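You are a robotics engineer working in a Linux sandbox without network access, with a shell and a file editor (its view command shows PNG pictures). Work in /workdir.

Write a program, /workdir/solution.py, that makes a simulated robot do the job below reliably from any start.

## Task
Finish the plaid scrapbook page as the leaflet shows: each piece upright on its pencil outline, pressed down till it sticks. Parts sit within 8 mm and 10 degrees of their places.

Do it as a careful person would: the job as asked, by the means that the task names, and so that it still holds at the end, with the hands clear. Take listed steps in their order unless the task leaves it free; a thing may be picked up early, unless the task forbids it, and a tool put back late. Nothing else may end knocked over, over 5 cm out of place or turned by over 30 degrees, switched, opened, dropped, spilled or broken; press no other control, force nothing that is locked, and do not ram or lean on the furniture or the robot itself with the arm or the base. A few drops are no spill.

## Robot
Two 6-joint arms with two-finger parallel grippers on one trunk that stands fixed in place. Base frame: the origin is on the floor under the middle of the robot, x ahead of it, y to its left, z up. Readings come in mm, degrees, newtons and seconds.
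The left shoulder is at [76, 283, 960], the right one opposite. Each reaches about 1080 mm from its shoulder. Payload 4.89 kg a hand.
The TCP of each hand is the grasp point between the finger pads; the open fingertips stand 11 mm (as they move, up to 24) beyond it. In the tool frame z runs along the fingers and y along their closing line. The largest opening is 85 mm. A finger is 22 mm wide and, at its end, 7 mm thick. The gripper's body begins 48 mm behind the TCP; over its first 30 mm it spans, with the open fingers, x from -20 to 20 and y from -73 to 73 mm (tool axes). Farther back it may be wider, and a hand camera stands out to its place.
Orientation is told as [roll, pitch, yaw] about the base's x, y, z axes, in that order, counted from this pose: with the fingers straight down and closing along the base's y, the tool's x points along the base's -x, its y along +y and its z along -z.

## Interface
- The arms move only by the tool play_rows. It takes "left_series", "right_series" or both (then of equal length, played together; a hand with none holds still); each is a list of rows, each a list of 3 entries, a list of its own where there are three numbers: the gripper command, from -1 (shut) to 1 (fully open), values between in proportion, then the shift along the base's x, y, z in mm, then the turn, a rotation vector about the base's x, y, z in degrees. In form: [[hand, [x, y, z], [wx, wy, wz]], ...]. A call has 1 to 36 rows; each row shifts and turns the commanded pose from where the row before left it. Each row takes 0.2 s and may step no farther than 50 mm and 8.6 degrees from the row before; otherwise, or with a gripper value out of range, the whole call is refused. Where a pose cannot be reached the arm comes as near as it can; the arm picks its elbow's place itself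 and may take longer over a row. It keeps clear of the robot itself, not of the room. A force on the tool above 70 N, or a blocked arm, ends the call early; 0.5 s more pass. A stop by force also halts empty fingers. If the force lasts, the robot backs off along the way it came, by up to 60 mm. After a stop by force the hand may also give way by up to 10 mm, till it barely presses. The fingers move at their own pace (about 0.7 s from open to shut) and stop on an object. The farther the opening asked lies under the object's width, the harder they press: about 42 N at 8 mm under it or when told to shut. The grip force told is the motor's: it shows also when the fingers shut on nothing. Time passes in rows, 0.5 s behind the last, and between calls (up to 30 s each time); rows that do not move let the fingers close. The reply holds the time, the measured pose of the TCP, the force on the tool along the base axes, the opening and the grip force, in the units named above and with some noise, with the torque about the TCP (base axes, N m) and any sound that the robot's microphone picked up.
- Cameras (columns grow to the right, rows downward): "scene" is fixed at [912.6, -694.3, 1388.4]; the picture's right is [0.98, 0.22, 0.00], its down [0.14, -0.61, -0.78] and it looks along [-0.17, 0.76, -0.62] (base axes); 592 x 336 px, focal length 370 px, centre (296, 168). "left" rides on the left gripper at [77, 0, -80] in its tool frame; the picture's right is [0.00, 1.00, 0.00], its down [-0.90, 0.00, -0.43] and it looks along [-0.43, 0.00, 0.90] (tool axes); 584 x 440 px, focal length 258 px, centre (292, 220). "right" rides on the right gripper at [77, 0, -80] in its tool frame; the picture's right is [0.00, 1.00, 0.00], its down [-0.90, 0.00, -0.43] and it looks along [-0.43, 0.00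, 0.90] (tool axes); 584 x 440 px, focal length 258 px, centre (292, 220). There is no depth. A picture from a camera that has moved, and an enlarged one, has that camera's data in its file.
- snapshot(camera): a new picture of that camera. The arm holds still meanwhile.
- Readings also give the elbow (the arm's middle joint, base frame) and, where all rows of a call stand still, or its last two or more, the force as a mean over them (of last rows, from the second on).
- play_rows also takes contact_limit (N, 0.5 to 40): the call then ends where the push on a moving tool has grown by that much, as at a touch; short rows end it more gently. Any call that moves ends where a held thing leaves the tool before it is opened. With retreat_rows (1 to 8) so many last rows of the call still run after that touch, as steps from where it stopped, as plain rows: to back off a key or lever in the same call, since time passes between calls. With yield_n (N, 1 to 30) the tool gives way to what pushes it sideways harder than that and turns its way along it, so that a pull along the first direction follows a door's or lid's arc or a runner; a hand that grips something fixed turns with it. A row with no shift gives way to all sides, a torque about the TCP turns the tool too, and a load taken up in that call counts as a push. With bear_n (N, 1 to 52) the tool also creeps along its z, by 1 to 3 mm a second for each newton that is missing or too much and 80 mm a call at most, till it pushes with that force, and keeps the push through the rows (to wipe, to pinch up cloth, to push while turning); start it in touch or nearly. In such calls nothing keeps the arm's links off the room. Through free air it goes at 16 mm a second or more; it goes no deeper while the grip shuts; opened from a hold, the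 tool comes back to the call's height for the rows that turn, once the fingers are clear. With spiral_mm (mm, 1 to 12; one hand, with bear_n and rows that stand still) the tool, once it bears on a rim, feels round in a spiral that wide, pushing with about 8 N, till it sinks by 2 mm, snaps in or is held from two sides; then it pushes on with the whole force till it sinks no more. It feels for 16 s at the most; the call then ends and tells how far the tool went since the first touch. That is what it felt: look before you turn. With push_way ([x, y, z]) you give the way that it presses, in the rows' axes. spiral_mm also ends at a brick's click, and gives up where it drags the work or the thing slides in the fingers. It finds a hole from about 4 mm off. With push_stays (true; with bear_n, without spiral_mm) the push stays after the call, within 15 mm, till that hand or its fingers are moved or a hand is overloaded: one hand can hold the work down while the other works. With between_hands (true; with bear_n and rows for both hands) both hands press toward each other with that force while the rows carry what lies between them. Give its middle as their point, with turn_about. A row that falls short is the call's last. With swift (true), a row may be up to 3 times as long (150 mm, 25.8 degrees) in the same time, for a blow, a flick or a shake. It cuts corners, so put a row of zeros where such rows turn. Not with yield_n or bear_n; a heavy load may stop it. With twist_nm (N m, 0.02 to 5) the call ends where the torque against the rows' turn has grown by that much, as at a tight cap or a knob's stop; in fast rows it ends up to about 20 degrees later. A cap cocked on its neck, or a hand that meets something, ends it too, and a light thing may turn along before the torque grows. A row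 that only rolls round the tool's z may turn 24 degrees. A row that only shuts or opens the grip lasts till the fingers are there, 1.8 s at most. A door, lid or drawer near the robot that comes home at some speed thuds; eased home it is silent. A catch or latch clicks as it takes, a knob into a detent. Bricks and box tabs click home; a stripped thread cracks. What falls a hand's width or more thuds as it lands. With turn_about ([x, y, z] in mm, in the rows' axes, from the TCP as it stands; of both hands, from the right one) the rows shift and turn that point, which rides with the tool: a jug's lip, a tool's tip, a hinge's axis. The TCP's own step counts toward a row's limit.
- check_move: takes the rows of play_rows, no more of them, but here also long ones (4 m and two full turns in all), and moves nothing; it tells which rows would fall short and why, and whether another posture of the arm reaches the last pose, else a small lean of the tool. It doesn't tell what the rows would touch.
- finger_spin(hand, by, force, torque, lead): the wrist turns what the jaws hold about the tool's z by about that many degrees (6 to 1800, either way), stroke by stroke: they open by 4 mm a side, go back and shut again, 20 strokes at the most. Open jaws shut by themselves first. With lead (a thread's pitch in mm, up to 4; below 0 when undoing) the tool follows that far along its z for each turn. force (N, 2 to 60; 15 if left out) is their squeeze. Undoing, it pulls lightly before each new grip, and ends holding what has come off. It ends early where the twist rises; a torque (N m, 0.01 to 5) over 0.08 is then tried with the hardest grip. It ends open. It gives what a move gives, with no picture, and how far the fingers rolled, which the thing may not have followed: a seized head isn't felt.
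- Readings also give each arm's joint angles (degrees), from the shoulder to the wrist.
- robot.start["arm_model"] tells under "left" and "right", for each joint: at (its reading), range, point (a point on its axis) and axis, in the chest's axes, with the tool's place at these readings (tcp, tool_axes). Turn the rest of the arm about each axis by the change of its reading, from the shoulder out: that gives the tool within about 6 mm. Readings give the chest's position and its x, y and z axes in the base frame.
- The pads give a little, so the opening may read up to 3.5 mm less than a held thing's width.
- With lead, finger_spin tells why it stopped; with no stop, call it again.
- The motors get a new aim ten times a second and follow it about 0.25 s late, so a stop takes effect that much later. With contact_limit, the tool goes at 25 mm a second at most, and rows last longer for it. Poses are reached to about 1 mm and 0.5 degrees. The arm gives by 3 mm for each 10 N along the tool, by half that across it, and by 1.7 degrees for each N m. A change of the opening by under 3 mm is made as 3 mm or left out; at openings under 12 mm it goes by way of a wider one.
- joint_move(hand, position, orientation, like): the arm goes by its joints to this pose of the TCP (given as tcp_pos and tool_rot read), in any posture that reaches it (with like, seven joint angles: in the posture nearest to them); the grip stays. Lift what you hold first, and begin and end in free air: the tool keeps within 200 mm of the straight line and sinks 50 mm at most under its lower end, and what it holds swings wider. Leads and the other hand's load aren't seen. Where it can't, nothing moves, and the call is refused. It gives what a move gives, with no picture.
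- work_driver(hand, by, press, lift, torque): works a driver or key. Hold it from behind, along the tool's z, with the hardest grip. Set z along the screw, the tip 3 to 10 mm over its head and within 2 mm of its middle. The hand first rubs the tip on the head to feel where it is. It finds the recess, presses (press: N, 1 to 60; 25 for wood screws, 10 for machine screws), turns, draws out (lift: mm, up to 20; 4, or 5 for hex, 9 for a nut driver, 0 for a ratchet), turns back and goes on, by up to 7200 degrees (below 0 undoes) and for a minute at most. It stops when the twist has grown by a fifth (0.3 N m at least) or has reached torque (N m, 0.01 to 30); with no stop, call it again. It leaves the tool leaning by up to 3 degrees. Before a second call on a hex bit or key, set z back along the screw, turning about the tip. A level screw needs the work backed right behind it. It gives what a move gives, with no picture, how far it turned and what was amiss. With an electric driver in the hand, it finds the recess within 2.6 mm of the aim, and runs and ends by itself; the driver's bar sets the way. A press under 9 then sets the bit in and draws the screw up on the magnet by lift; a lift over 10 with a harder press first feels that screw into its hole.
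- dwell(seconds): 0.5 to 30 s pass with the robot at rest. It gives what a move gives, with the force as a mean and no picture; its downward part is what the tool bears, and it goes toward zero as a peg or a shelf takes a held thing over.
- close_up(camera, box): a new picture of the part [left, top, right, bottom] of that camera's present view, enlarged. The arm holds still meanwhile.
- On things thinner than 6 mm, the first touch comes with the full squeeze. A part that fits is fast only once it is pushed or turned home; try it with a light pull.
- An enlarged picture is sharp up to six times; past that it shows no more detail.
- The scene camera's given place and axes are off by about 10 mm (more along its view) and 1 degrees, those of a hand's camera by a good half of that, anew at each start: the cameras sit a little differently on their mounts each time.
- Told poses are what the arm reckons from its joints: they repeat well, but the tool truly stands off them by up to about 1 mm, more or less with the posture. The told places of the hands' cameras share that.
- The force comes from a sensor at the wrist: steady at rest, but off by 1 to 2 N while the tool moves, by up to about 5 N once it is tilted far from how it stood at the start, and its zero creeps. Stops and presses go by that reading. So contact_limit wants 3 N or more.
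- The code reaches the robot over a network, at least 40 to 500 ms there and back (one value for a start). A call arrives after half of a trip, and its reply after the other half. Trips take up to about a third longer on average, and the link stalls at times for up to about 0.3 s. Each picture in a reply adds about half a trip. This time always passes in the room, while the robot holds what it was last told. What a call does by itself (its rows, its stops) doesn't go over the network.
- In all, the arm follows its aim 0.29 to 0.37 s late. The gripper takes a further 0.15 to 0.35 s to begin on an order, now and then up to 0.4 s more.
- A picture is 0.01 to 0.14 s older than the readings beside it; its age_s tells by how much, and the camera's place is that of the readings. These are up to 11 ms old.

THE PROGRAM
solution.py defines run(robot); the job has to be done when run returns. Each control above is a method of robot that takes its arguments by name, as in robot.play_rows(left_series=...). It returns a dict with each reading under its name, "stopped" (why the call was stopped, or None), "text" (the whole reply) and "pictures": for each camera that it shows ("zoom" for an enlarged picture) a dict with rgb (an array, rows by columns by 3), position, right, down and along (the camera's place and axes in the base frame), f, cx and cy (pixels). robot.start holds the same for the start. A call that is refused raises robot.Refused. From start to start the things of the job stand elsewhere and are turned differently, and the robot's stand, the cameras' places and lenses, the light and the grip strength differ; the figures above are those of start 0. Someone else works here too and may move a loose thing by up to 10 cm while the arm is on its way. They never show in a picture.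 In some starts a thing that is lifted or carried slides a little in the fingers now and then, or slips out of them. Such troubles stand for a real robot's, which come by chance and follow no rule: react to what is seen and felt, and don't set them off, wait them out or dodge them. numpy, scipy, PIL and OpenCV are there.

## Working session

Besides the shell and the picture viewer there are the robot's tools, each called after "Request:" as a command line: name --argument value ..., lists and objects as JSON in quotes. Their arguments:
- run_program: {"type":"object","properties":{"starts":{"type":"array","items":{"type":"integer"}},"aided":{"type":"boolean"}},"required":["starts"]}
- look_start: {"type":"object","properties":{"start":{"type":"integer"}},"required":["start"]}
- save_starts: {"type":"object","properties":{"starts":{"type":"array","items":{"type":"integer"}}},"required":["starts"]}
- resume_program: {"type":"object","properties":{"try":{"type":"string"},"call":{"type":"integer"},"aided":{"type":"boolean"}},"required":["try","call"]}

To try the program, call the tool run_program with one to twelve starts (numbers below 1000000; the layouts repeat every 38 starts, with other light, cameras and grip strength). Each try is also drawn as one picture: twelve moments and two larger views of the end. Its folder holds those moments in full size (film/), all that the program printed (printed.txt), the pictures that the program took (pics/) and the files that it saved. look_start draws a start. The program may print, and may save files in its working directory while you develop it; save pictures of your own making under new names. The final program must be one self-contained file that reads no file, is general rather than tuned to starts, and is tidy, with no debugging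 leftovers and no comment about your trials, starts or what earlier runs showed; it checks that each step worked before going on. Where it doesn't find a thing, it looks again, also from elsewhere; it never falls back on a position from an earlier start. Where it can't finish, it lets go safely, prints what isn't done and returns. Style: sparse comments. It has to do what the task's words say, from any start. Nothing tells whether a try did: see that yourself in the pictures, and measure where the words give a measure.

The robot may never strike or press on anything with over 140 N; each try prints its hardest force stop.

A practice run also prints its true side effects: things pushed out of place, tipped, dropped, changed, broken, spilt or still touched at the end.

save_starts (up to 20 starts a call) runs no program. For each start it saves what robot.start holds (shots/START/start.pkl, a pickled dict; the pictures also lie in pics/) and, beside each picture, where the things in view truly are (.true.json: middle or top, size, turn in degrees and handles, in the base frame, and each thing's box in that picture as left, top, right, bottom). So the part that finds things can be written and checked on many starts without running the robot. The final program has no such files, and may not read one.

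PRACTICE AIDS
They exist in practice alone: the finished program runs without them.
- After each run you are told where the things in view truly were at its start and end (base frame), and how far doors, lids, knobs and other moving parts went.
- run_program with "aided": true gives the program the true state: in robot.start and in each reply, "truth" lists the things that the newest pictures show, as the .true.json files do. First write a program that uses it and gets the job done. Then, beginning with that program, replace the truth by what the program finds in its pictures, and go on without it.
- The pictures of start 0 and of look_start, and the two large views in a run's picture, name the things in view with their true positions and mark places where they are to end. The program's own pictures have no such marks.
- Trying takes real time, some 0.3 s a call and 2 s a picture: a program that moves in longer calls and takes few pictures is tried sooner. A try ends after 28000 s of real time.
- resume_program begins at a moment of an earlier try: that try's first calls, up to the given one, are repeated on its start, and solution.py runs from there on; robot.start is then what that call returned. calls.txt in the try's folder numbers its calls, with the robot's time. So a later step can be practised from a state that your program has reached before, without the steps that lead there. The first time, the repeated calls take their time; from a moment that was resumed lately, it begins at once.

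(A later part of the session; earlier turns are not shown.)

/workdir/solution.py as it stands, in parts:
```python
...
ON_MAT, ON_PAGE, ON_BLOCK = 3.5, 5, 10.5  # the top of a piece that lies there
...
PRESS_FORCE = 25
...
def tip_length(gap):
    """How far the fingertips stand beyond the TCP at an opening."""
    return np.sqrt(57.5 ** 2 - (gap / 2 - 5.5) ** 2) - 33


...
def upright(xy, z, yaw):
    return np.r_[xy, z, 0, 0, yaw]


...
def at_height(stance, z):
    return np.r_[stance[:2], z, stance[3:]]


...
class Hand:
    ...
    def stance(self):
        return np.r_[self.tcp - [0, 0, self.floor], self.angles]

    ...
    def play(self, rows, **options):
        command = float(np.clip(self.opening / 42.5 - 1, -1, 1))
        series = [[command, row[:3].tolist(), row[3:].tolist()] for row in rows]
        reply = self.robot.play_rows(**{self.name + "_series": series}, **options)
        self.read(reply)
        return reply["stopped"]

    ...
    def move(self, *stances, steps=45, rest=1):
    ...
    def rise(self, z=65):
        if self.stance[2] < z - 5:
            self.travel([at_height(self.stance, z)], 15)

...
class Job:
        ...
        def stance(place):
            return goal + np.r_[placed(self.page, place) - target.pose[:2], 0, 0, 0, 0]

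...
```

```bash
cd /workdir; for n in 6 7 8; do echo "=== e$n"; cat dev/e$n.py; done; for d in runs/007* runs/008* runs/009* runs/010* runs/011*; do echo "== $d"; tail -n +1 $d/solution.py | tail -3 | head -1; head -c 3200 $d/printed.txt | cut -c1-170; done
```

```text
=== e6
def run(robot):
    b=B(robot); L,R=b.L,b.Rt
    R.go([400,-330,1100],0,0,quiet=True)
    a=L
    def carry(name,src,dst,ang,W):
        a.go(b.at(*src,80),45,0,gap=W+12,quiet=True); a.sync()
        a.go(b.at(*src,10.5-4.5+tipz(W)),step=15,rest=1,quiet=True)
        a.go(gap=W-4,rest=1)
        a.go(b.at(*src,55),step=10,quiet=True)
        a.go(b.at(*dst,55),45+ang,step=25,rest=1,quiet=True)
        a.go(b.at(*dst,tipz(W)+6),step=10,quiet=True)
        a.go(b.at(*dst,tipz(W)-3),step=1,contact_limit=3); tr(a,name)
        a.go(gap=W+5,rest=1,quiet=True)
        a.go(b.at(*dst,50),quiet=True)
    def press(at,F,rows=5):
        a.go(b.at(*at,45),gap=0,quiet=True); a.go(rest=2,quiet=True); a.sync()
        a.go(b.at(*at,5+24.2+1.5),step=8,quiet=True)
        print('PRESS',F,rows)
        a.go(rest=rows,bear_n=F); a.sync()
        a.go(b.at(*at,60),quiet=True); a.sync()
    def nudge(name,start,d,n=6):
        a.go(b.at(*start,50),gap=0,quiet=True); a.go(rest=2,quiet=True); a.sync()
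        a.go(b.at(*start,24.2+1.8),step=8,quiet=True); tr(a,name)
        out=[]
        for i in range(n):
            r=a.go(a.p+d[0]*U+d[1]*V,rest=3,quiet=True)
            F=np.array(r['left_mean force']); q=np.array(a.get('tcp_pos'))-b.o
            out.append((round(q@U,1),round(q@V,1),round(F@U,2),round(F@V,2),F[2]))
            if np.hypot(F[0],F[1])>12: break
        print('NUDGE',out); tr(a,name)
        a.go(b.at(*start,24.2+1.8),quiet=True)
        a.go(b.at(*start,50),quiet=True)
    carry('snapshot',(-370,75),(-113,88),5,57)
    press((-113,88),45,25)
    nudge('snapshot',(-113+28.6+7+2,88+3),(-1,0))
    carry('snapshot',(-370,-70),(-43,80),-4,57)
    for p in ((-43,80),(-43,105),(-43,55),(-58,80),(-28,80)): press(p,25,5)
    nudge('snapshot',(-43+28.6+7+2,80-2.5),(-1,0))
    carry('bauble',(-270,108),(22,10.5),0,42)
    press((22,10),10,5)
    nudge('bauble',(22+21+7+2,10.5),(-1,0))
    a.go(b.at(0,0,100),gap=85)
    b.save()
=== e7
def run(robot):
    b=B(robot); L,R=b.L,b.Rt
    R.go([400,-330,1100],0,0,quiet=True)
    a=L
    def pick(src,W,z=10.5,yaw=45):
        a.go(b.at(*src,60),yaw,0,gap=W+12,quiet=True); a.sync()
        a.go(b.at(*src,z-(5.3 if z>6 else 4.2)+tipz(W)),yaw,0,step=15,rest=1,quiet=True)
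        a.go(gap=W-(4 if z>6 else 10),rest=1,quiet=True)
    def put(dst,ang,W):
        a.go(a.p+25*Z,step=10,quiet=True)
        a.go(b.at(*dst,50),45+ang,step=25,rest=1,quiet=True)
        a.go(b.at(*dst,tipz(W)+5),step=10,quiet=True)
        a.go(b.at(*dst,tipz(W)-3),step=1,contact_limit=3)
        a.go(gap=W+5,rest=1,quiet=True)
        a.go(b.at(*dst,50),quiet=True)
    def press(at,F,rows=5):
        a.go(b.at(*at,45),gap=0,quiet=True); a.go(rest=2,quiet=True); a.sync()
        a.go(b.at(*at,5+24.2+1.5),step=8,quiet=True)
        r=a.go(rest=rows,bear_n=F,quiet=True); a.sync()
        print('PRESS',F,rows,a.get('wrist_force'))
        a.go(b.at(*at,60),quiet=True); a.sync()
    def pull(n=7):
        out=[]
        for i in range(n):
            r=a.go(a.p+Z*(1 if i else 0),rest=3,quiet=True); F=r['left_mean force']
            out.append((round(a.get('tcp_pos')[2]-747.5,1),round(F[2],1)))
            if F[2]<-16: break
        print('PULL',out,a.get('finger_gap')); return F[2]
    pick((-370,-70),57); put((-60,10),0,57); tr(a,'snapshot')
    R.go(b.at(90,-50,60),-45,0,gap=0,quiet=True); R.go(rest=2,quiet=True); R.sync()
    R.go(b.at(90,-50,24.2+1.5),step=8,quiet=True)
    R.go(rest=5,bear_n=45,push_stays=True)
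    press((-60,10),25); pick((-60,10),57,5); f=pull(); tr(a,'snapshot')
    if f<-2:
        a.go(a.p-5*Z,quiet=True); a.go(gap=65,rest=1,quiet=True); a.go(a.p+40*Z,quiet=True)
        pick((-370,75),57); dst,ang=(-113,88),5
    else: dst,ang=(-43,80),-4
    put(dst,ang,57); tr(a,'snapshot')
    for F in (0,1.5,2.5,4,7,20):
        if F: press(dst,F)
        pick(dst,57,5,45+ang); f=pull()
        a.go(b.at(*dst,tipz(57)+1),step=2,rest=1,quiet=True); a.go(gap=63,rest=1,quiet=True); a.go(b.at(*dst,50),quiet=True); tr(a,'snapshot')
    R.sync(); R.go(R.p+60*Z,quiet=True); R.sync(); R.go([400,-330,1100],0,0,quiet=True)
    def tilted(name,src,dst,off,yaw,t,W):
        s=np.sin(np.radians(t)); d=-np.array([np.cos(np.radians(yaw)),np.sin(np.radians(yaw)),0])
        rel=off*U+Z*(tipz(W,t)-5.5)-d*(ext(W)-10)*s; z=att(yaw,t)[:,2]
        a.go(b.at(0,0,150),yaw,t,gap=W+14,quiet=True); a.sync()
        p=b.at(*src,10.5)+rel
        a.go(p-45*z,yaw,t,rest=2); tr(a,name)
        a.go(p,step=10,rest=2); a.go(gap=W-4,rest=1); tr(a,name)
        a.go(p-35*z,step=8,quiet=True)
        p=b.at(*dst,5)+rel
        a.go(p+20*Z,step=25,rest=1); tr(a,name)
        a.go(p+4*Z,step=8,quiet=True); a.go(p-4*Z,step=1,contact_limit=3)
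        a.go(gap=W+6,rest=1,quiet=True); a.go(a.p+50*Z,quiet=True); tr(a,name)
    tilted('banner',(300,110),(-77,-20),-45,135,35,26)
    a.go(a.p+100*Z,quiet=True); a.go([400,330,1100],0,0,quiet=True)
    a=R
    tilted('letter l',(400,20),(-57,-68),0,-135,25,29)
    a.go(b.at(0,0,150),gap=85,quiet=True)
    b.save()
=== e8
def run(robot):
    b=B(robot); L,R=b.L,b.Rt
    R.go([400,-330,1100],0,0,quiet=True)
    a=L
    def pick(src,W,z=10.5,yaw=45):
        a.go(b.at(*src,60),yaw,0,gap=W+12,quiet=True); a.sync()
        a.go(b.at(*src,z-5.3+tipz(W)),yaw,0,step=15,rest=1,quiet=True)
        a.go(gap=W-4,rest=1,quiet=True)
    def put(dst,ang,W):
        a.go(a.p+25*Z,step=10,quiet=True)
        a.go(b.at(*dst,50),45+ang,step=25,rest=1,quiet=True)
        a.go(b.at(*dst,tipz(W)+1.2),step=8,rest=1,quiet=True)
        a.go(gap=W+5,rest=1,quiet=True)
        a.go(b.at(*dst,50),quiet=True)
    def press(at,F,rows=5):
        a.go(b.at(*at,45),gap=0,quiet=True); a.sync()
        a.go(b.at(*at,5+24.2+1.5),step=8,quiet=True)
        r=a.go(rest=rows,bear_n=F,quiet=True); a.sync()
        print('PRESS',F,rows,a.get('wrist_force'))
        a.go(b.at(*at,50),quiet=True); a.sync()
    def where():
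        p=a.snap(); o={}
        for t in p['truth']:
            d=np.array(t['centre'])-b.o
            if abs(d@U)<160: o[t['name'][-6:]]=(round(d@U,1),round(d@V,1),t['yaw']+45)
        print('   ',o); return o['bauble']
    def nudge(s,n=3,d=2):
        u,v,_=where(); start=(u-s*(21+7+1.5),v+3)
        a.go(b.at(*start,50),gap=0,quiet=True); a.sync()
        a.go(b.at(*start,24.2+1.3),step=8,quiet=True)
        out=[]
        for i in range(n):
            r=a.go(a.p+s*d*U,rest=3,quiet=True); F=np.array(r['left_mean force'])
            out.append((round(F@U,2),round(F[2],2)))
            if np.hypot(F[0],F[1])>15: break
        print('NUDGE',s,out)
        a.go(b.at(*start,24.2+1.3),quiet=True); a.go(b.at(*start,50),quiet=True)
        return where()
    pick((-200,-100),37.6); put((22,-45),0,37.6)
    pick((-270,108),42); put((20,10.5),0,42)
    a.go(gap=0,rest=3,quiet=True)
    s=1; u,v,_=nudge(s)
    for F in (2,4,6,10,20):
        press((u,v+3),F); s=-s; u,v,_=nudge(s)
    R.go(b.at(120,-110,60),-45,0,gap=0,quiet=True); R.go(rest=2,quiet=True); R.sync()
    R.go(b.at(120,-110,24.2+1.5),step=8,quiet=True)
    R.go(rest=5,bear_n=45,push_stays=True)
    u,v,_=nudge(-s,10,1)
    press((u,v+3),35); u,v,_=nudge(s,10,1)
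    R.sync(); R.go(R.p+60*Z,quiet=True); R.sync(); R.go([400,-330,1100],0,0,quiet=True)
    a.go(b.at(0,0,150),gap=85,quiet=True)
    b.save()
== runs/007_start4
            for (u,v,half) in ((-370,75,50),(-370,-70,50),(-270,105,45),(-270,0,45),(-270,-105,45),(-200,100,30),(-200,0,30),(-200,-100,30)):
left t 2.4 to [ 400.  330. 1100.] 0 0 -> [399.7, 329.7, 1100.3] [0.0, -0.1, 0.0] F [0.4, -0.6, -0.3] gap 85.2 0.0  []
right t 3.5 to [ 555.2 -232.1 1083.7] -0.4 0.2 -> [555.2, -232.1, 1083.7] [0.3, 0.2, -0.4] F [-0.3, -0.1, 0.1] gap 85.2 0.0  []
right t 6.2 to [ 723.6   65.8 1013.2] 45 12 -> [719.9, 60.1, 1014.9] [-0.3, 11.5, 44.0] F [0.0, -0.5, 0.5] gap 85.2 0.1  ['right hand out of reach, approached as far as t
right t 10.2 to [653.6  -4.1 982.1] 45 -10 -> [650.2, -9.9, 983.2] [0.2, -10.5, 44.0] F [0.3, 0.2, 0.4] gap 85.2 0.0  []
right t 14.3 to [709.4  -3.  993.2] -45 12 -> [705.5, -8.5, 995.0] [-0.1, 11.4, -46.0] F [-0.6, 0.3, 0.8] gap 85.2 0.2  []
right t 16.5 to [653.6  52.8 982.1] -45 -10 -> [650.1, 46.8, 984.2] [0.3, -10.6, -46.0] F [0.6, -1.0, 0.3] gap 85.2 0.1  []
right t 23.0 to [ 638.3   68.1 1005.3] 135 10 -> [634.8, 62.2, 1006.8] [0.2, 9.4, 134.0] F [0.5, -1.2, 0.1] gap 85.2 0.1  []
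right t 25.7 to [682.1  86.3 935.3] 90 10 -> [678.7, 80.1, 935.7] [0.2, 9.6, 89.1] F [0.3, -0.6, 0.4] gap 85.2 0.0  []
right t 28.6 to [710.2  52.4 881.1] 45 5 -> [707.0, 46.7, 881.2] [0.2, 4.4, 44.1] F [-0.2, 0.0, 1.1] gap 85.2 0.0  []
right t 32.8 to [ 870.4 -121.5  910.3] 135 15 -> [866.3, -127.9, 910.1] [-0.2, 14.6, 134.0] F [-0.2, -0.4, 0.1] gap 85.2 0.0  []
right t 38.6 to [694.1  36.4 867.5] 45 0 -> [689.9, 30.1, 867.4] [0.0, -0.5, 44.0] F [0.8, -0.7, -0.1] gap 85.2 0.0  []
right t 43.9 to [639.7 -18.1 747.5] 45 0 -> [635.6, -24.8, 771.6] [0.2, -0.7, 44.0] F [0.5, -0.5, 2.1] gap 0.0 13.5 stopped in row 8 (right hand): the force on the tool c
right t 50.2 to [639.7 -18.1 747.5] 45 0 -> [640.0, -18.0, 771.7] [0.1, 0.3, 45.3] F [0.0, -0.4, 1.4] gap 25.9 0.2 stopped in row 8 (right hand): the force on the tool ch
right t 56.4 to [639.7 -18.1 747.5] 45 0 -> [639.6, -18.1, 770.3] [-0.1, -0.1, 44.8] F [0.1, 0.4, 1.2] gap 40.1 0.2 stopped in row 7 (right hand): the force on the tool c
right t 62.7 to [639.7 -18.1 747.5] 45 0 -> [639.4, -18.2, 767.5] [0.0, 0.0, 45.3] F [0.8, -0.1, 1.5] gap 57.1 1.0 stopped in row 8 (right hand): the force on the tool ch
right t 68.8 to [639.7 -18.1 747.5] 45 0 -> [639.9, -18.0, 764.1] [0.1, 0.0, 44.8] F [0.6, -0.1, 2.1] gap 70.1 0.3 stopped in row 7 (right hand): the force on the tool ch
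right t 75.1 to [639.7 -18.1 747.5] 45 0 -> [640.0, -17.7, 758.7] [0.1, 0.0, 44.8] F [0.7, -0.9, 2.5] gap 85.2 0.1 stopped in row 8 (right hand): the force on the tool ch
right t 83.7 to [639.7 -18.1 747.5] 135 0 -> [639.1, -18.9, 771.3] [-0.4, -0.2, 135.2] F [0.3, -0.7, 1.8] gap 30.0 0.4 stopped in row 7 (right hand): the force on the too
right t 89.9 to [639.7 -18.1 747.5] 135 10 -> [639.7, -17.3, 772.8] [0.2, 10.3, 135.3] F [0.2, -0.8, 1.5] gap 30.0 0.1 stopped in row 7 (right hand): the force on the too
right t 95.8 to [639.7 -18.1 747.5] 135 20 -> [639.9, -18.2, 773.2] [-0.1, 19.9, 134.8] F [0.5, -0.8, 1.0] gap 30.0 0.0 stopped in row 5 (right hand): the force on the to
== runs/008_start0
        a.go(gap=W+5,rest=1)
   TRUTH snapshot [(np.float64(-370.3), np.float64(74.6), 755.0, 0.0, 0, [753.0, 758.0]), (np.float64(-369.6), np.float64(-70.3), 755.0, 0.0, 0, [753.0, 758.0])]
left t 5.9 to [509.5 375.  773.7] 45 0 -> [509.1, 375.3, 773.6] [0.1, 0.3, 44.9] F [0.0, 0.4, 0.3] gap 69.2 0.1  []
left t 7.8 to [509.5 375.  773.7] 45 0 -> [509.1, 375.2, 773.9] [0.0, 0.2, 44.9] F [0.1, 0.3, -0.1] gap 57.4 19.7  []
   TRUTH snapshot [(np.float64(-370.3), np.float64(74.6), 756.0, 0.0, 0, [753.0, 758.0]), (np.float64(-369.6), np.float64(-70.3), 755.0, 0.0, 0, [753.0, 758.0])]
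left t 9.4 to [509.5 375.  802.5] 45 0 -> [509.3, 375.2, 802.1] [0.0, 0.3, 44.9] F [0.1, 0.6, -0.6] gap 57.4 20.0  []
   TRUTH snapshot [(np.float64(-370.3), np.float64(74.6), 784.0, 0.0, 0, [782.0, 787.0]), (np.float64(-369.6), np.float64(-70.3), 755.0, 0.0, 0, [753.0, 758.0])]
left t 12.8 to [700.4 202.5 802.5] 50 0 -> [700.4, 202.4, 802.1] [0.0, -0.1, 49.9] F [-0.1, 0.8, -0.2] gap 57.4 20.5  []
   TRUTH snapshot [(np.float64(-112.2), np.float64(88.1), 784.0, 5.0, 0, [781.0, 787.0]), (np.float64(-369.6), np.float64(-70.3), 755.0, 0.0, 0, [753.0, 758.0])]
left t 14.6 to [700.4 202.5 773.2] 50 0 -> [700.6, 202.5, 772.7] [-0.1, -0.1, 50.0] F [0.3, -0.1, -0.1] gap 57.4 20.4  []
left t 16.6 to [700.4 202.5 764.2] 50 0 -> [700.7, 202.3, 768.7] [-0.1, 0.0, 50.0] F [0.8, 0.4, 0.9] gap 57.4 20.9 stopped in row 7 (left hand): the force on the tool cha
   TRUTH snapshot [(np.float64(-112.2), np.float64(88.1), 750.0, 5.0, 0, [748.0, 753.0]), (np.float64(-369.6), np.float64(-70.3), 755.0, 0.0, 0, [753.0, 758.0])]
left t 18.8 to [700.7 202.3 772.7] 50.0 0.0 -> [700.7, 202.0, 772.7] [-0.1, -0.1, 50.0] F [-0.4, 0.5, -0.3] gap 57.4 20.2  []
   TRUTH snapshot [(np.float64(-112.2), np.float64(88.1), 755.0, 5.0, 0, [752.0, 757.0]), (np.float64(-369.6), np.float64(-70.3), 755.0, 0.0, 0, [753.0, 758.0])]
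left t 21.1 to [700.4 202.5 764.2] 50.0 0.0 -> [700.5, 202.2, 768.6] [-0.1, -0.1, 50.0] F [-0.2, 0.3, 0.3] gap 57.4 20.5 stopped in row 7 (left hand): the force on the to
PRESS 3
left t 29.1 to [700.4 202.5 778.2] 50.0 -0.1 -> [700.8, 202.3, 776.1] [0.2, 0.3, 49.9] F [-0.3, 0.6, 2.7] gap 0.0 31.9  []
   TRUTH snapshot [(np.float64(-112.2), np.float64(88.1), 750.0, 5.0, 0, [748.0, 753.0]), (np.float64(-369.6), np.float64(-70.3), 755.0, 0.0, 0, [753.0, 758.0])]
left t 35.2 to [700.4 202.5 768.4] 49.9 0.3 -> [700.5, 203.4, 768.2] [-0.1, -0.1, 49.9] F [0.4, -0.1, 0.5] gap 57.4 20.3  []
left t 37.2 to [700.4 202.5 772.4] 49.9 0.3 -> [700.6, 203.3, 772.1] [-0.1, -0.1, 49.9] F [0.0, 0.6, -0.2] gap 57.4 19.6  []
   TRUTH snapshot [(np.float64(-112.9), np.float64(87.4), 754.0, 5.0, 0, [752.0, 757.0]), (np.float64(-369.6), np.float64(-70.3), 755.0, 0.0, 0, [753.0, 758.0])]
left t 39.5 to [700.4 202.5 764.2] 49.9 0.3 -> [700.4, 203.3, 768.1] [-0.1, -0.1, 49.9] F [0.3, 0.2, -1.0] gap 57.4 19.7 stopped in row 6 (left hand): the force on the to
PRESS 6
left t 47.1 to [700.4 202.5 778.2] 49.9 -0.1 -> [700.3, 201.9, 776.2] [-0.1, 0.0, 49.9] F [-1.6, 0.0, 6.5] gap 0.0 32.1  []
   TRUTH snapshot [(np.float64(-112.9), np.float64(87.4), 750.0, 5.0, 0, [748.0, 753.0]), (
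== runs/009_start0
    a.go(gap=34,rest=1)
   TRUTH snapshot [(-370.3, 74.6, 755.0, 0.0, 0, [753.0, 758.0]), (-369.6, -70.3, 755.0, 0.0, 0, [753.0, 758.0])]
left t 7.8 to [509.5 375.  773.7] 45 0 -> [509.1, 375.6, 773.9] [0.0, 0.1, 45.2] F [-0.1, 0.1, 0.1] gap 56.6 20.2  []
   TRUTH snapshot [(-112.9, 87.4, 784.0, 5.0, 0, [781.0, 787.0]), (-369.6, -70.3, 755.0, 0.0, 0, [753.0, 758.0])]
left t 16.0 to [700.4 202.5 764.2] 50 0 -> [700.4, 202.6, 768.8] [-0.1, -0.1, 49.8] F [-0.8, 0.4, 0.8] gap 56.6 20.2 stopped in row 7 (left hand): the force on the tool c
   TRUTH snapshot [(-112.9, 87.4, 751.0, 5.0, 0, [748.0, 753.0]), (-369.6, -70.3, 755.0, 0.0, 0, [753.0, 758.0])]
PRESS 5
left t 23.9 to [700.1 202.  778.2] 49.8 -0.1 -> [700.4, 201.5, 776.0] [0.0, 0.1, 49.8] F [-1.3, 0.6, 5.3] gap 0.0 31.6  []
left t 30.0 to [700.4 202.5 768.7] 49.8 0.0 -> [701.2, 203.0, 768.7] [0.0, 0.0, 49.8] F [0.0, 0.3, 0.3] gap 56.6 20.1  []
left t 32.3 to [700.4 202.5 773.7] 49.8 0.0 -> [701.0, 203.1, 773.7] [0.0, 0.0, 49.8] F [-0.4, 0.5, -0.9] gap 56.6 20.1  []
   TRUTH snapshot [(-112.9, 87.4, 755.0, 5.0, 0, [753.0, 758.0]), (-369.6, -70.3, 755.0, 0.0, 0, [753.0, 758.0])]
PRESS 8
left t 42.1 to [700.1 202.  778.2] 49.8 0.1 -> [700.3, 201.6, 776.1] [0.0, 0.1, 49.8] F [-2.7, 0.9, 9.2] gap 0.0 31.7  []
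left t 48.0 to [700.4 202.5 768.7] 49.8 0.1 -> [700.9, 202.5, 768.7] [0.1, 0.1, 49.8] F [0.6, 0.2, 0.1] gap 56.6 19.9  []
left t 50.4 to [700.4 202.5 773.7] 49.8 0.1 -> [700.9, 202.4, 774.0] [0.1, 0.1, 49.8] F [-0.3, 0.2, -0.6] gap 56.6 19.6  []
   TRUTH snapshot [(-112.9, 87.4, 756.0, 5.0, 0, [753.0, 758.0]), (-369.6, -70.3, 755.0, 0.0, 0, [753.0, 758.0])]
PRESS 12
left t 60.9 to [700.1 202.  778.2] 49.8 0.1 -> [700.9, 202.3, 776.2] [0.0, 0.1, 49.8] F [-3.2, 1.0, 11.5] gap 0.0 32.2  []
left t 67.0 to [700.4 202.5 768.7] 49.8 0.1 -> [700.9, 202.1, 769.2] [0.1, 0.1, 49.8] F [0.4, -0.7, 2.4] gap 56.6 19.8  []
left t 69.4 to [700.4 202.5 773.7] 49.8 0.1 -> [700.9, 202.2, 773.5] [0.1, 0.1, 49.8] F [-0.1, 0.5, -0.2] gap 56.6 20.1  []
   TRUTH snapshot [(-112.2, 88.1, 755.0, 5.0, 0, [752.0, 757.0]), (-369.6, -70.3, 755.0, 0.0, 0, [753.0, 758.0])]
PRESS 16
left t 79.3 to [700.1 202.  778.2] 49.8 0.1 -> [700.3, 201.9, 775.9] [-0.1, -0.1, 49.8] F [-4.0, 1.4, 15.8] gap 0.0 31.7  []
left t 85.2 to [700.4 202.5 768.7] 49.8 -0.1 -> [700.3, 202.6, 768.7] [0.0, -0.1, 49.8] F [0.2, 0.5, 0.0] gap 57.4 20.3  []
left t 87.5 to [700.4 202.5 773.7] 49.8 -0.1 -> [700.3, 202.6, 773.3] [0.0, -0.1, 49.8] F [0.3, -0.1, -0.7] gap 57.4 20.0  []
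   TRUTH snapshot [(-112.9, 87.4, 755.0, 5.0, 0, [753.0, 758.0]), (-369.6, -70.3, 755.0, 0.0, 0, [753.0, 758.0])]
PRESS 20
left t 97.5 to [700.1 202.  778.2] 49.8 -0.1 -> [700.3, 202.4, 776.1] [-0.1, -0.1, 49.7] F [-5.0, 1.3, 19.8] gap 0.0 32.1  []
left t 103.1 to [700.4 202.5 768.7] 49.8 -0.1 -> [700.3, 202.6, 768.9] [0.0, -0.1, 49.8] F [-0.2, 0.2, 0.8] gap 57.4 20.4  []
left t 105.5 to [700.4 202.5 773.7] 49.8 -0.1 -> [700.3, 202.6, 773.7] [0.0, -0.1, 49.8] F [0.1, 0.2, -0.4] gap 57.4 20.2  []
   TRUTH snapshot [(-112.9, 87.4, 755.0, 5.0, 0, [753.0, 758.0]), (-369.6, -70.3, 755.0, 0.0, 0, [753.0, 758.0])]
PRESS 30
left t 115.9 to [700.1 202.  778.2] 49.8 -0.1 -> [700.3, 202.3, 776
== runs/010_start0
    nudge('bauble',(22+21+7+2,10.5),(-1,0))
left t 7.4 to [509.5 375.  773.2] 45.0 0.2 -> [509.8, 375.4, 772.6] [0.0, 0.2, 44.9] F [0.3, 0.4, 0.3] gap 57.4 19.6  []
left t 15.4 to [700.4 202.5 764.2] 50 0.2 -> [701.7, 202.1, 767.8] [-0.2, -0.1, 49.9] F [-0.2, 0.7, 0.2] gap 57.4 20.2 stopped in row 7 (left hand): the force on the tool
   TRUTH snapshot [(-111.5, 87.4, 751.0, 5.0, 0, [748.0, 753.0]), (-369.6, -70.3, 755.0, 0.0, 0, [753.0, 758.0])]
PRESS 45 25
left t 28.6 to [700.4 202.5 778.2] 49.9 0.2 -> [702.6, 202.1, 775.6] [-0.5, -0.1, 49.9] F [-6.7, 1.6, 44.4] gap 0.0 32.0  []
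   TRUTH snapshot [(-110.1, 88.8, 750.0, 5.0, 0, [748.0, 753.0]), (-369.6, -70.3, 755.0, 0.0, 0, [753.0, 758.0])]
NUDGE [(-75.3, 90.8, 0.04, 0.15, 0.22), (-76.5, 90.9, 0.92, 0.79, 1.75), (-77.2, 90.3, 2.22, 0.91, 4.0), (-78.4, 90.6, 2.74, -0.22, 5.34), (-78.6, 90.6, 2.89, -0.46, 5.4)
   TRUTH snapshot [(-112.9, 88.8, 750.0, 5.0, 0, [748.0, 753.0]), (-369.6, -70.3, 755.0, 0.0, 0, [753.0, 758.0])]
left t 51.9 to [407.  272.5 773.2] 45.3 -0.2 -> [407.2, 272.3, 773.3] [0.2, 0.0, 45.3] F [-0.3, 0.9, 0.6] gap 57.4 19.5  []
left t 60.8 to [744.2 147.3 764.2] 41 -0.2 -> [744.8, 147.6, 768.2] [0.2, -0.2, 41.0] F [0.4, 0.6, -0.2] gap 57.4 20.1 stopped in row 8 (left hand): the force on the tool
   TRUTH snapshot [(-113.7, 88.1, 750.0, 5.0, 0, [748.0, 753.0]), (-43.7, 80.3, 751.0, -4.0, 0, [748.0, 753.0])]
PRESS 25 5
left t 70.0 to [744.2 147.3 778.2] 41.0 -0.1 -> [744.9, 147.2, 775.9] [-0.3, 0.0, 41.0] F [-6.7, 2.7, 25.0] gap 0.0 32.4  []
PRESS 25 5
left t 76.6 to [761.9 165.  778.2] 41.0 -0.1 -> [762.5, 164.9, 775.8] [0.0, -0.2, 40.9] F [-6.4, 2.9, 24.7] gap 0.0 31.8  []
PRESS 25 5
left t 83.2 to [726.6 129.6 778.2] 40.9 0.0 -> [727.4, 129.9, 775.8] [0.0, -0.2, 41.0] F [-6.0, 2.6, 24.2] gap 0.0 32.2  []
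PRESS 25 5
left t 89.7 to [733.6 157.9 778.2] 40.9 -0.3 -> [734.0, 157.7, 776.0] [0.0, -0.2, 40.9] F [-6.5, 2.8, 25.0] gap 0.0 31.8  []
PRESS 25 5
left t 96.2 to [754.9 136.7 778.2] 40.9 -0.2 -> [755.3, 136.9, 775.9] [-0.1, -0.2, 40.9] F [-6.7, 3.0, 25.5] gap 0.0 32.1  []
   TRUTH snapshot [(-111.5, 88.8, 750.0, 5.0, 0, [748.0, 753.0]), (-41.5, 81.0, 750.0, -4.0, 0, [748.0, 753.0])]
NUDGE [(-6.6, 78.3, -0.04, 0.18, 0.42), (-7.9, 77.9, 0.68, 0.28, 0.36), (-8.6, 78.5, 0.81, -0.02, 0.27), (-9.9, 78.1, 0.76, 0.04, 0.45), (-9.9, 78.1, 0.57, 0.16, 0.41), (
   TRUTH snapshot [(-115.8, 87.4, 750.0, 6.0, 0, [748.0, 753.0]), (-45.8, 81.0, 750.0, -4.0, 0, [748.0, 753.0])]
left t 118.6 to [603.5 327.6 775.9] 44.8 -0.1 -> [604.2, 327.3, 775.7] [0.1, 0.0, 44.8] F [0.4, 0.3, 0.4] gap 41.4 20.4  []
left t 127.2 to [741.1  52.2 766.9] 45 -0.1 -> [741.9, 51.5, 770.6] [0.2, 0.0, 45.3] F [0.4, 0.1, 0.7] gap 41.4 20.3 stopped in row 7 (left hand): the force on the tool c
   TRUTH bauble [(22.8, 6.8, 751.0, 1.0, 0, [748.0, 753.0])]
PRESS 10 5
left t 136.6 to [740.7  51.9 778.2] 45.3 0.0 -> [740.6, 51.5, 776.1] [-0.2, 0.2, 45.3] F [-2.5, 1.5, 8.9] gap 0.0 31.5  []
   TRUTH bauble [(22.8, 6.8, 750.0, 1.0, 0, [748.0, 753.0])]
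NUDGE [(52.2, 11.1, -0.05, 0.37, 0.2), (50.8, 10.7, 0.18, 0.25, 0.18), (49.9, 11.4, 0.51, 0.04
== runs/011_start0
    tilted('letter l',(400,20),(-57,-68),0,-135,25,29)
left t 15.9 to [682.7 109.8 764.2] 45 0 -> [683.1, 110.0, 767.0] [-0.2, 0.3, 44.9] F [0.5, -0.2, 0.8] gap 56.6 20.2 stopped in row 8 (left hand): the force on the tool ch
   TRUTH snapshot [(-370.3, 74.6, 755.0, 0.0, 0, [753.0, 758.0]), (-59.9, 8.9, 750.0, 0.0, 0, [748.0, 753.0])]
right t 27.7 to [746.4 -38.6 773.2] -44.9 0.1 -> [746.4, -38.2, 771.4] [0.3, -0.1, -44.9] F [-13.2, -4.4, 45.0] gap 0.0 31.4  []
PRESS 25 5 [-7.5, 2.8, 27.0]
PULL [(21.3, 3.1), (21.3, 1.1), (22.4, -0.2), (23.0, -0.5), (23.8, -0.5), (25.7, -0.5), (26.2, -0.6)] 57.4
   TRUTH snapshot [(-370.3, 74.6, 755.0, 0.0, 0, [753.0, 758.0]), (-59.9, 11.7, 755.0, 0.0, 0, [753.0, 758.0])]
left t 57.9 to [744.2 147.3 764.2] 41 0 -> [744.6, 146.8, 768.9] [-0.2, 0.3, 41.0] F [0.5, 0.4, 0.2] gap 57.4 36.2 stopped in row 6 (left hand): the force on the tool cha
   TRUTH snapshot [(-370.3, 74.6, 755.0, 0.0, 0, [753.0, 758.0]), (-41.5, 82.4, 750.0, -4.0, 0, [748.0, 753.0])]
PULL [(20.9, 1.0), (21.8, 0.2), (23.3, -0.1), (24.1, -0.5), (24.8, -0.4), (25.6, -0.5), (26.9, -0.3)] 57.4
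   TRUTH snapshot [(-370.3, 74.6, 755.0, 0.0, 0, [753.0, 758.0]), (-42.2, 83.1, 750.0, -4.0, 0, [748.0, 753.0])]
PRESS 1.5 5 [1.8, 0.3, 2.7]
PULL [(22.0, 0.9), (22.0, 1.0), (22.8, 0.0), (24.2, -0.3), (24.9, -0.5), (26.3, -0.4), (27.1, -0.3)] 56.6
   TRUTH snapshot [(-370.3, 74.6, 755.0, 0.0, 0, [753.0, 758.0]), (-42.9, 82.4, 750.0, -4.0, 0, [748.0, 753.0])]
PRESS 2.5 5 [1.4, 0.4, 2.7]
PULL [(20.6, 1.2), (21.2, 0.4), (21.8, 0.4), (22.6, 0.1), (24.0, -0.4), (24.9, -0.5), (26.3, -0.4)] 56.6
   TRUTH snapshot [(-370.3, 74.6, 755.0, 0.0, 0, [753.0, 758.0]), (-42.2, 81.7, 750.0, -4.0, 0, [748.0, 753.0])]
PRESS 4 5 [1.9, 0.2, 3.1]
PULL [(21.0, 1.1), (21.8, 0.1), (22.5, -0.0), (23.4, -0.4), (24.5, -0.3), (25.2, -0.4), (26.6, -0.3)] 56.6
   TRUTH snapshot [(-370.3, 74.6, 755.0, 0.0, 0, [753.0, 758.0]), (-42.9, 82.4, 750.0, -4.0, 0, [748.0, 753.0])]
PRESS 7 5 [-0.4, 0.8, 6.8]
PULL [(21.2, 3.0), (21.2, 1.8), (21.2, 0.9), (22.9, 0.1), (23.6, -0.1), (24.4, -0.2), (25.0, -0.4)] 56.6
   TRUTH snapshot [(-370.3, 74.6, 755.0, 0.0, 0, [753.0, 758.0]), (-42.9, 81.0, 750.0, -4.0, 0, [748.0, 753.0])]
PRESS 20 5 [-6.2, 1.5, 19.8]
PULL [(20.0, 1.2), (21.4, 0.1), (22.3, -0.1), (22.8, -0.1), (23.7, 0.2), (24.9, -0.2), (26.1, 0.3)] 56.6
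   TRUTH snapshot [(-370.3, 74.6, 755.0, 0.0, 0, [753.0, 758.0]), (-42.2, 81.7, 750.0, -4.0, 0, [748.0, 753.0])]
left t 233.5 to [952.2 -18.2 814.6] 135 35 -> [951.4, -18.6, 814.9] [0.0, 35.3, 135.1] F [0.8, 0.5, 1.2] gap 39.9 0.0  []
   TRUTH banner [(300.0, 110.0, 755.0, 0.0, 0, [753.0, 758.0])]
left t 235.9 to [970.5 -36.5 777.7] 135 35 -> [970.0, -36.6, 778.3] [0.0, 35.3, 135.1] F [0.8, 0.4, 0.9] gap 39.9 0.1  []
left t 237.5 to [970.5 -36.5 777.7] 135 35 -> [970.0, -37.5, 778.4] [0.0, 35.3, 134.5] F [0.6, 0.8, 1.2] gap 25.8 20.2  []
   TRUTH banner [(300.0, 110.0, 756.0, 0.0, 0, [753.0, 758.0])]
left t 243.6 to [612.  138.2 792.2] 135 35 -> [612.3, 136.7, 792.0] [0.0, 35.0, 134.7] F [1.4, 0.0, 0.7] gap 25.8 19.8  []
   TRUTH banner [(-76.2, -20.1, 769.0, 0.0, 0, [766.0, 771.0])]
left t 246.7 to [612.  138.2 768.2] 135 35 -> [612.4, 136.5, 773.7] [0.0, 35.1, 134.7] 
```

```bash
cd /workdir; for d in runs/012*; do echo "== $d"; cut -c1-230 $d/printed.txt | sed 's/np.float64//g' | head -40; done; for d in runs/047* runs/050*; do echo "== $d"; cut -c1-200 $d/printed.txt | head -20; done
```

```text
== runs/012_start0
    {'bauble': (21.4, 6.8, 0.0), 'rd bow': (22.8, -45.6, 0.0)}
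NUDGE 1 [(-0.28, -0.25), (-0.3, -0.33), (-0.51, -0.2)]
    {'bauble': (25.6, 6.8, 0.0), 'rd bow': (22.8, -45.6, 0.0)}
PRESS 2 5 [-0.2, 0.7, 3.2]
    {'bauble': (25.6, 6.8, 0.0), 'rd bow': (22.8, -45.6, 0.0)}
NUDGE -1 [(-0.07, -0.1), (0.18, -0.2), (0.83, -0.03)]
    {'bauble': (22.8, 6.8, 0.0), 'rd bow': (20.0, -45.6, 0.0)}
PRESS 4 5 [-1.0, 0.7, 4.7]
    {'bauble': (22.8, 6.8, 0.0), 'rd bow': (20.0, -45.6, 0.0)}
NUDGE 1 [(-0.54, 0.12), (-1.26, 0.24), (-1.43, 0.24)]
    {'bauble': (25.6, 6.8, 0.0), 'rd bow': (22.8, -45.6, 0.0)}
PRESS 6 5 [-1.5, 1.6, 6.3]
    {'bauble': (25.6, 6.8, 0.0), 'rd bow': (22.8, -45.6, 0.0)}
NUDGE -1 [(-0.03, -0.13), (0.78, 0.06), (0.53, 0.04)]
    {'bauble': (22.8, 6.8, 0.0), 'rd bow': (20.7, -46.3, 0.0)}
PRESS 10 5 [-2.7, 1.9, 10.4]
    {'bauble': (22.8, 6.8, 0.0), 'rd bow': (20.7, -46.3, 0.0)}
NUDGE 1 [(-0.16, 0.1), (-0.88, 0.23), (-1.0, 0.25)]
    {'bauble': (26.4, 6.1, 0.0), 'rd bow': (23.5, -46.3, 0.0)}
PRESS 20 5 [-5.6, 2.8, 20.3]
    {'bauble': (26.4, 6.1, 0.0), 'rd bow': (23.5, -46.3, 0.0)}
NUDGE -1 [(-0.08, 0.25), (0.77, 0.13), (0.9, 0.22)]
    {'bauble': (22.8, 6.8, 0.0), 'rd bow': (20.0, -45.6, 0.0)}
right t 127.9 to [ 725.2 -102.3  773.2] -44.7 0.2 -> [726.0, -101.8, 771.1] [0.2, 0.0, -44.6] F [-11.7, -4.3, 42.9] gap 0.0 32.0  []
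    {'bauble': (23.5, 7.5, 1.0), 'rd bow': (20.7, -44.9, 0.0)}
NUDGE 1 [(0.11, 0.29), (-0.3, 0.04), (-0.98, 0.36), (-3.2, 1.08), (-6.39, 1.85), (-7.09, 2.02), (-8.78, 2.42), (-9.11, 2.57), (-9.07, 2.5), (-10.88, 2.67)]
    {'bauble': (26.4, 10.3, 0.0), 'rd bow': (23.5, -42.0, 0.0)}
PRESS 35 5 [-10.6, 4.4, 35.2]
    {'bauble': (26.4, 10.3, 0.0), 'rd bow': (23.5, -42.0, 0.0)}
NUDGE -1 [(0.08, 0.53), (0.21, 0.49), (0.42, 0.43), (0.45, 0.64), (2.67, 0.31), (4.08, 0.23), (0.52, 0.03), (0.28, 0.03), (0.25, -0.02), (0.16, 0.23)]
    {'bauble': (18.6, 11.0, 1.0), 'rd bow': (22.8, -41.3, 0.0)}
== runs/012_start3
    {'rd bow': (22.8, -45.6, -1.0)}
Traceback (most recent call last):
  File "solution.py", line 102, in run
    s=1; u,v,_=nudge(s)
               ~~~~~^^^
  File "solution.py", line 88, in nudge
    u,v,_=where(); start=(u-s*(21+7+1.5),v+3)
          ~~~~~^^
  File "solution.py", line 86, in where
    print('   ',o); return o['bauble']
                           ~^^^^^^^^^^
KeyError: 'bauble'
== runs/047_start205
Traceback (most recent call last):
  File "solution.py", line 1134, in run
    print(best_match(piece, view, 15, 30))
          ~~~~~~~~~~^^^^^^^^^^^^^^^^^^^^^
  File "solution.py", line 497, in best_match
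    raise Trouble("it isn't where it should be")
<run_path>.Trouble: it isn't where it should be
== runs/050_start201
bauble force [-1.  -0.9  0.6] page moved [-0.3  4.9  0.3] piece moved on page [-0.   0.1  0.1]
bow force [1.  0.8 2.9] page moved [-0.2 -6.6 -0.4] piece moved on page [-0.  -0.2 -0.1]
letter Y force [-0.7 -0.6  0.5] page moved [-0.3  4.1 -0.2] piece moved on page [ 0.1  0.1 -0. ]
disc force [1.1 0.4 1. ] page moved [ 0.6 -5.  -0.2] piece moved on page [-0.  -0.1 -0.4]
disc force [ 0.4 -0.4 -0.6] page moved [ 4.9 -1.2  0.9] piece moved on page [-0.   0.1 -0.1]
striped ornament force [ 1.3 -0.6  0.4] page moved [-2.5  0.1 -0.2] piece moved on page [-0.   0.  -0.1]
```

```bash
cd /workdir; cat > dev/e20.py <<'EOF'


def run(robot):
    np.set_printoptions(suppress=True, precision=1, linewidth=200)
    job = Job(robot)
    hand = job.hand = job.left
    hand.floor = 747.1
    hand.opening = 0
    def bow():
        r = robot.snapshot(camera="left")
        return [(t["name"][-4:], t.get("centre"), t["yaw"], t["tilt"]) for t in r["truth"] if "bow" in t["name"] and t["centre"][1] < -60 or "baub" in t["name"]]
    print(bow())
    for i in range(4):
        above = upright(np.array([732.3, -98.6]), hand.stance[2], 45)
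        hand.move(above, at_height(above, tip_length(0) + ON_PAGE + 4), steps=(30, 9))
        hand.play(np.zeros((6, 6)), bear_n=PRESS_FORCE, yield_n=1)
        print("press", hand.force, hand.tips, bow())
        for k in range(3):
            hand.play(np.array([[0, 0, 2., 0, 0, 0]] * 4))
            print("  up", hand.force, hand.tips, bow())
        hand.rise()
        print("slow", bow())
EOF
cat dev/sol_v8.py dev/e20.py > solution.py
```

```text
(no output)
```

Request:
resume_program --try "060_start507" --call 155 --aided true

```text
start 507: the program ran to its end; ended at 393 s after 45 calls; force stops 0; side effects: none; picture: runs/065_start507/film.png
truly, at the start (base frame, mm): chipboard bauble middle [566.0, 219.0, 755.0], turned -45.0 degrees; striped ornament middle [492.0, 145.0, 755.0], turned -45.0 degrees; chipboard bell middle [417.0, 71.0, 755.0], turned -45.0 degrees; chipboard bow middle [611.0, 166.0, 755.0], turned -45.0 degrees; chipboard bow middle [541.0, 95.0, 755.0], turned -45.0 degrees; chipboard bow middle [470.0, 25.0, 755.0], turned -45.0 degrees; matted snapshot middle [474.0, 269.0, 755.0], turned -45.0 degrees; matted snapshot middle [371.0, 166.0, 755.0], turned -45.0 degrees; title banner middle [972.0, -180.0, 755.0], turned -45.0 degrees; letter j tile middle [933.0, -269.0, 755.0], turned -45.0 degrees; letter u tile middle [841.0, -177.0, 755.0], turned -45.0 degrees; letter l tile middle [979.0, -315.0, 755.0], turned -45.0 degrees; letter y tile middle [887.0, -223.0, 755.0], turned -45.0 degrees; date tag middle [788.0, -272.0, 755.0], turned -45.0 degrees; snowflake disc middle [856.0, -339.0, 755.0], turned -45.0 degrees; snowflake disc middle [904.0, -387.0, 755.0], turned -45.0 degrees
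truly, at the end (base frame, mm): chipboard bauble middle [702.0, -54.0, 750.0], turned -45.0 degrees; striped ornament middle [692.0, -133.0, 751.0], turned -46.0 degrees; chipboard bell middle [768.0, -127.0, 751.0], turned -45.0 degrees; chipboard bow middle [738.0, -18.0, 750.0], turned -46.0 degrees; chipboard bow middle [729.0, -97.0, 751.0], turned -44.0 degrees; chipboard bow middle [470.0, 25.0, 755.0], turned -45.0 degrees; matted snapshot middle [664.0, 99.0, 750.0], turned -40.0 degrees; matted snapshot middle [707.0, 42.0, 750.0], turned -49.0 degrees; title banner middle [972.0, -180.0, 755.0], turned -45.0 degrees; letter j tile middle [933.0, -269.0, 755.0], turned -45.0 degrees; letter u tile middle [841.0, -177.0, 755.0], turned -45.0 degrees; letter l tile middle [979.0, -315.0, 755.0], turned -45.0 degrees; letter y tile middle [887.0, -223.0, 755.0], turned -45.0 degrees; date tag middle [788.0, -272.0, 755.0], turned -45.0 degrees; snowflake disc middle [856.0, -339.0, 755.0], turned -45.0 degrees; snowflake disc middle [904.0, -387.0, 755.0], turned -45.0 degrees
[('uble', [705.0, -56.0, 750.0], -45.0, 0), (' bow', [731.0, -97.0, 772.0], -44.0, 10)]
press [ 1.5  0.5 18.7] 5.0209075900285 [('uble', [705.0, -56.0, 750.0], -45.0, 0), (' bow', [733.0, -99.0, 750.0], -44.0, 0)]
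  up [ 3.7 -0.2  9.9] 5.354958187219605 [('uble', [705.0, -56.0, 750.0], -45.0, 0), (' bow', [733.0, -99.0, 750.0], -44.0, 0)]
  up [-0.2  1.4 -1.5] 5.995620782783526 [('uble', [703.0, -55.0, 750.0], -45.0, 0), (' bow', [731.0, -98.0, 751.0], -44.0, 0)]
  up [ 0.   1.1 -0.5] 15.595620782783548 [('uble', [703.0, -55.0, 750.0], -45.0, 0), (' bow', [731.0, -98.0, 751.0], -44.0, 0)]
slow [('uble', [703.0, -55.0, 750.0], -45.0, 0), (' bow', [731.0, -98.0, 751.0], -44.0, 0)]
press [-0.4  1.8 24.9] 4.920907590028477 [('uble', [703.0, -55.0, 750.0], -45.0, 0), (' bow', [731.0, -98.0, 750.0], -44.0, 0)]
  up [ 3.3 -0.9  9.8] 5.254958187219582 [('uble', [703.0, -55.0, 750.0], -45.0, 0), (' bow', [731.0, -98.0, 750.0], -44.0, 0)]
  up [0.1 0.2 0.1] 7.412439517479854 [('uble', [702.0, -54.0, 750.0], -45.0, 0), (' bow', [729.0, -97.0, 751.0], -44.0, 0)]
  up [-0.2  0.1 -0.5] 15.212439517479922 [('uble', [702.0, -54.0, 750.0], -45.0, 0), (' bow', [729.0, -97.0, 751.0], -44.0, 0)]
slow [('uble', [702.0, -54.0, 750.0], -45.0, 0), (' bow', [729.0, -97.0, 751.0], -44.0, 0)]
press [-0.3 -0.3 25.4] 5.004088816639303 [('uble', [702.0, -54.0, 750.0], -45.0, 0), (' bow', [729.0, -97.0, 750.0], -44.0, 0)]
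  up [ 2.6 -1.1 10.7] 5.253811522236827 [('uble', [702.0, -54.0, 750.0], -45.0, 0), (' bow', [729.0, -97.0, 750.0], -44.0, 0)]
  up [-0.6  1.1  0.3] 6.154076757629806 [('uble', [702.0, -54.0, 750.0], -45.0, 0), (' bow', [729.0, -97.0, 751.0], -44.0, 0)]
  up [ 0.7  0.6 -0.8] 15.754076757629829 [('uble', [702.0, -54.0, 750.0], -45.0, 0), (' bow', [729.0, -97.0, 751.0], -44.0, 0)]
slow [('uble', [702.0, -54.0, 750.0], -45.0, 0), (' bow', [729.0, -97.0, 751.0], -44.0, 0)]
press [-1.4 -0.6 23.5] 4.795620782783594 [('uble', [702.0, -54.0, 750.0], -45.0, 0), (' bow', [729.0, -97.0, 750.0], -44.0, 0)]
  up [ 3.3 -3.2  9.1] 5.104088816639326 [('uble', [702.0, -54.0, 750.0], -45.0, 0), (' bow', [729.0, -97.0, 750.0], -44.0, 0)]
  up [ 0.4  0.6 -0.4] 7.704088816639349 [('uble', [702.0, -54.0, 750.0], -45.0, 0), (' bow', [729.0, -97.0, 751.0], -44.0, 0)]
  up [-0.4  1.7 -0.1] 15.395620782783503 [('uble', [702.0, -54.0, 750.0], -45.0, 0), (' bow', [729.0, -97.0, 751.0], -44.0, 0)]
slow [('uble', [702.0, -54.0, 750.0], -45.0, 0), (' bow', [729.0, -97.0, 751.0], -44.0, 0)]
```

```bash
cd /workdir; cat runs/065*/printed.txt
```

```text
[('uble', [705.0, -56.0, 750.0], -45.0, 0), (' bow', [731.0, -97.0, 772.0], -44.0, 10)]
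press [ 1.5  0.5 18.7] 5.0209075900285 [('uble', [705.0, -56.0, 750.0], -45.0, 0), (' bow', [733.0, -99.0, 750.0], -44.0, 0)]
  up [ 3.7 -0.2  9.9] 5.354958187219605 [('uble', [705.0, -56.0, 750.0], -45.0, 0), (' bow', [733.0, -99.0, 750.0], -44.0, 0)]
  up [-0.2  1.4 -1.5] 5.995620782783526 [('uble', [703.0, -55.0, 750.0], -45.0, 0), (' bow', [731.0, -98.0, 751.0], -44.0, 0)]
  up [ 0.   1.1 -0.5] 15.595620782783548 [('uble', [703.0, -55.0, 750.0], -45.0, 0), (' bow', [731.0, -98.0, 751.0], -44.0, 0)]
slow [('uble', [703.0, -55.0, 750.0], -45.0, 0), (' bow', [731.0, -98.0, 751.0], -44.0, 0)]
press [-0.4  1.8 24.9] 4.920907590028477 [('uble', [703.0, -55.0, 750.0], -45.0, 0), (' bow', [731.0, -98.0, 750.0], -44.0, 0)]
  up [ 3.3 -0.9  9.8] 5.254958187219582 [('uble', [703.0, -55.0, 750.0], -45.0, 0), (' bow', [731.0, -98.0, 750.0], -44.0, 0)]
  up [0.1 0.2 0.1] 7.412439517479854 [('uble', [702.0, -54.0, 750.0], -45.0, 0), (' bow', [729.0, -97.0, 751.0], -44.0, 0)]
  up [-0.2  0.1 -0.5] 15.212439517479922 [('uble', [702.0, -54.0, 750.0], -45.0, 0), (' bow', [729.0, -97.0, 751.0], -44.0, 0)]
slow [('uble', [702.0, -54.0, 750.0], -45.0, 0), (' bow', [729.0, -97.0, 751.0], -44.0, 0)]
press [-0.3 -0.3 25.4] 5.004088816639303 [('uble', [702.0, -54.0, 750.0], -45.0, 0), (' bow', [729.0, -97.0, 750.0], -44.0, 0)]
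  up [ 2.6 -1.1 10.7] 5.253811522236827 [('uble', [702.0, -54.0, 750.0], -45.0, 0), (' bow', [729.0, -97.0, 750.0], -44.0, 0)]
  up [-0.6  1.1  0.3] 6.154076757629806 [('uble', [702.0, -54.0, 750.0], -45.0, 0), (' bow', [729.0, -97.0, 751.0], -44.0, 0)]
  up [ 0.7  0.6 -0.8] 15.754076757629829 [('uble', [702.0, -54.0, 750.0], -45.0, 0), (' bow', [729.0, -97.0, 751.0], -44.0, 0)]
slow [('uble', [702.0, -54.0, 750.0], -45.0, 0), (' bow', [729.0, -97.0, 751.0], -44.0, 0)]
press [-1.4 -0.6 23.5] 4.795620782783594 [('uble', [702.0, -54.0, 750.0], -45.0, 0), (' bow', [729.0, -97.0, 750.0], -44.0, 0)]
  up [ 3.3 -3.2  9.1] 5.104088816639326 [('uble', [702.0, -54.0, 750.0], -45.0, 0), (' bow', [729.0, -97.0, 750.0], -44.0, 0)]
  up [ 0.4  0.6 -0.4] 7.704088816639349 [('uble', [702.0, -54.0, 750.0], -45.0, 0), (' bow', [729.0, -97.0, 751.0], -44.0, 0)]
  up [-0.4  1.7 -0.1] 15.395620782783503 [('uble', [702.0, -54.0, 750.0], -45.0, 0), (' bow', [729.0, -97.0, 751.0], -44.0, 0)]
slow [('uble', [702.0, -54.0, 750.0], -45.0, 0), (' bow', [729.0, -97.0, 751.0], -44.0, 0)]
```

```bash
cd /workdir; cat > dev/e21.py <<'EOF'


def run(robot):
    np.set_printoptions(suppress=True, precision=1, linewidth=200)
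    job = Job(robot)
    hand = job.hand = job.left
    hand.floor = 747.1
    hand.opening = 0
    rng = np.random.default_rng(1)
    def bow(xy):
        r = robot.snapshot(camera="left")
        return min((t for t in r["truth"] if "bow" in t["name"]), key=lambda t: np.hypot(*(np.array(t["centre"][:2]) - xy)))
    xy = np.array([733., -98])
    hand.rise()
    t = bow(xy)
    print("first", t["centre"], t["tilt"])
    out = open("out.txt", "w")
    lifted = 0
    for i in range(70):
        xy = np.array(t["centre"][:2])
        off = rng.uniform(-1.5, 1.5, 2)
        above = upright(xy + off, hand.stance[2], 45)
        hand.move(above, at_height(above, tip_length(0) + ON_PAGE + 2), steps=(30, 9))
        hand.play(np.zeros((6, 6)), bear_n=PRESS_FORCE, yield_n=1)
        f, tips, at = hand.force, hand.tips, hand.stance[:2] - xy
        hand.rise()
        t = bow(xy)
        print(i, at, f, round(tips, 1), t["centre"], t["yaw"], t["tilt"], file=out, flush=True)
        if t["centre"][2] > 753:
            lifted += 1
            print("LIFTED", i, at, f, t["centre"], t["tilt"])
    print("lifted", lifted, "end", t["centre"])
EOF
cat dev/sol_v8.py dev/e21.py > solution.py
```

```text
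(no output)
```

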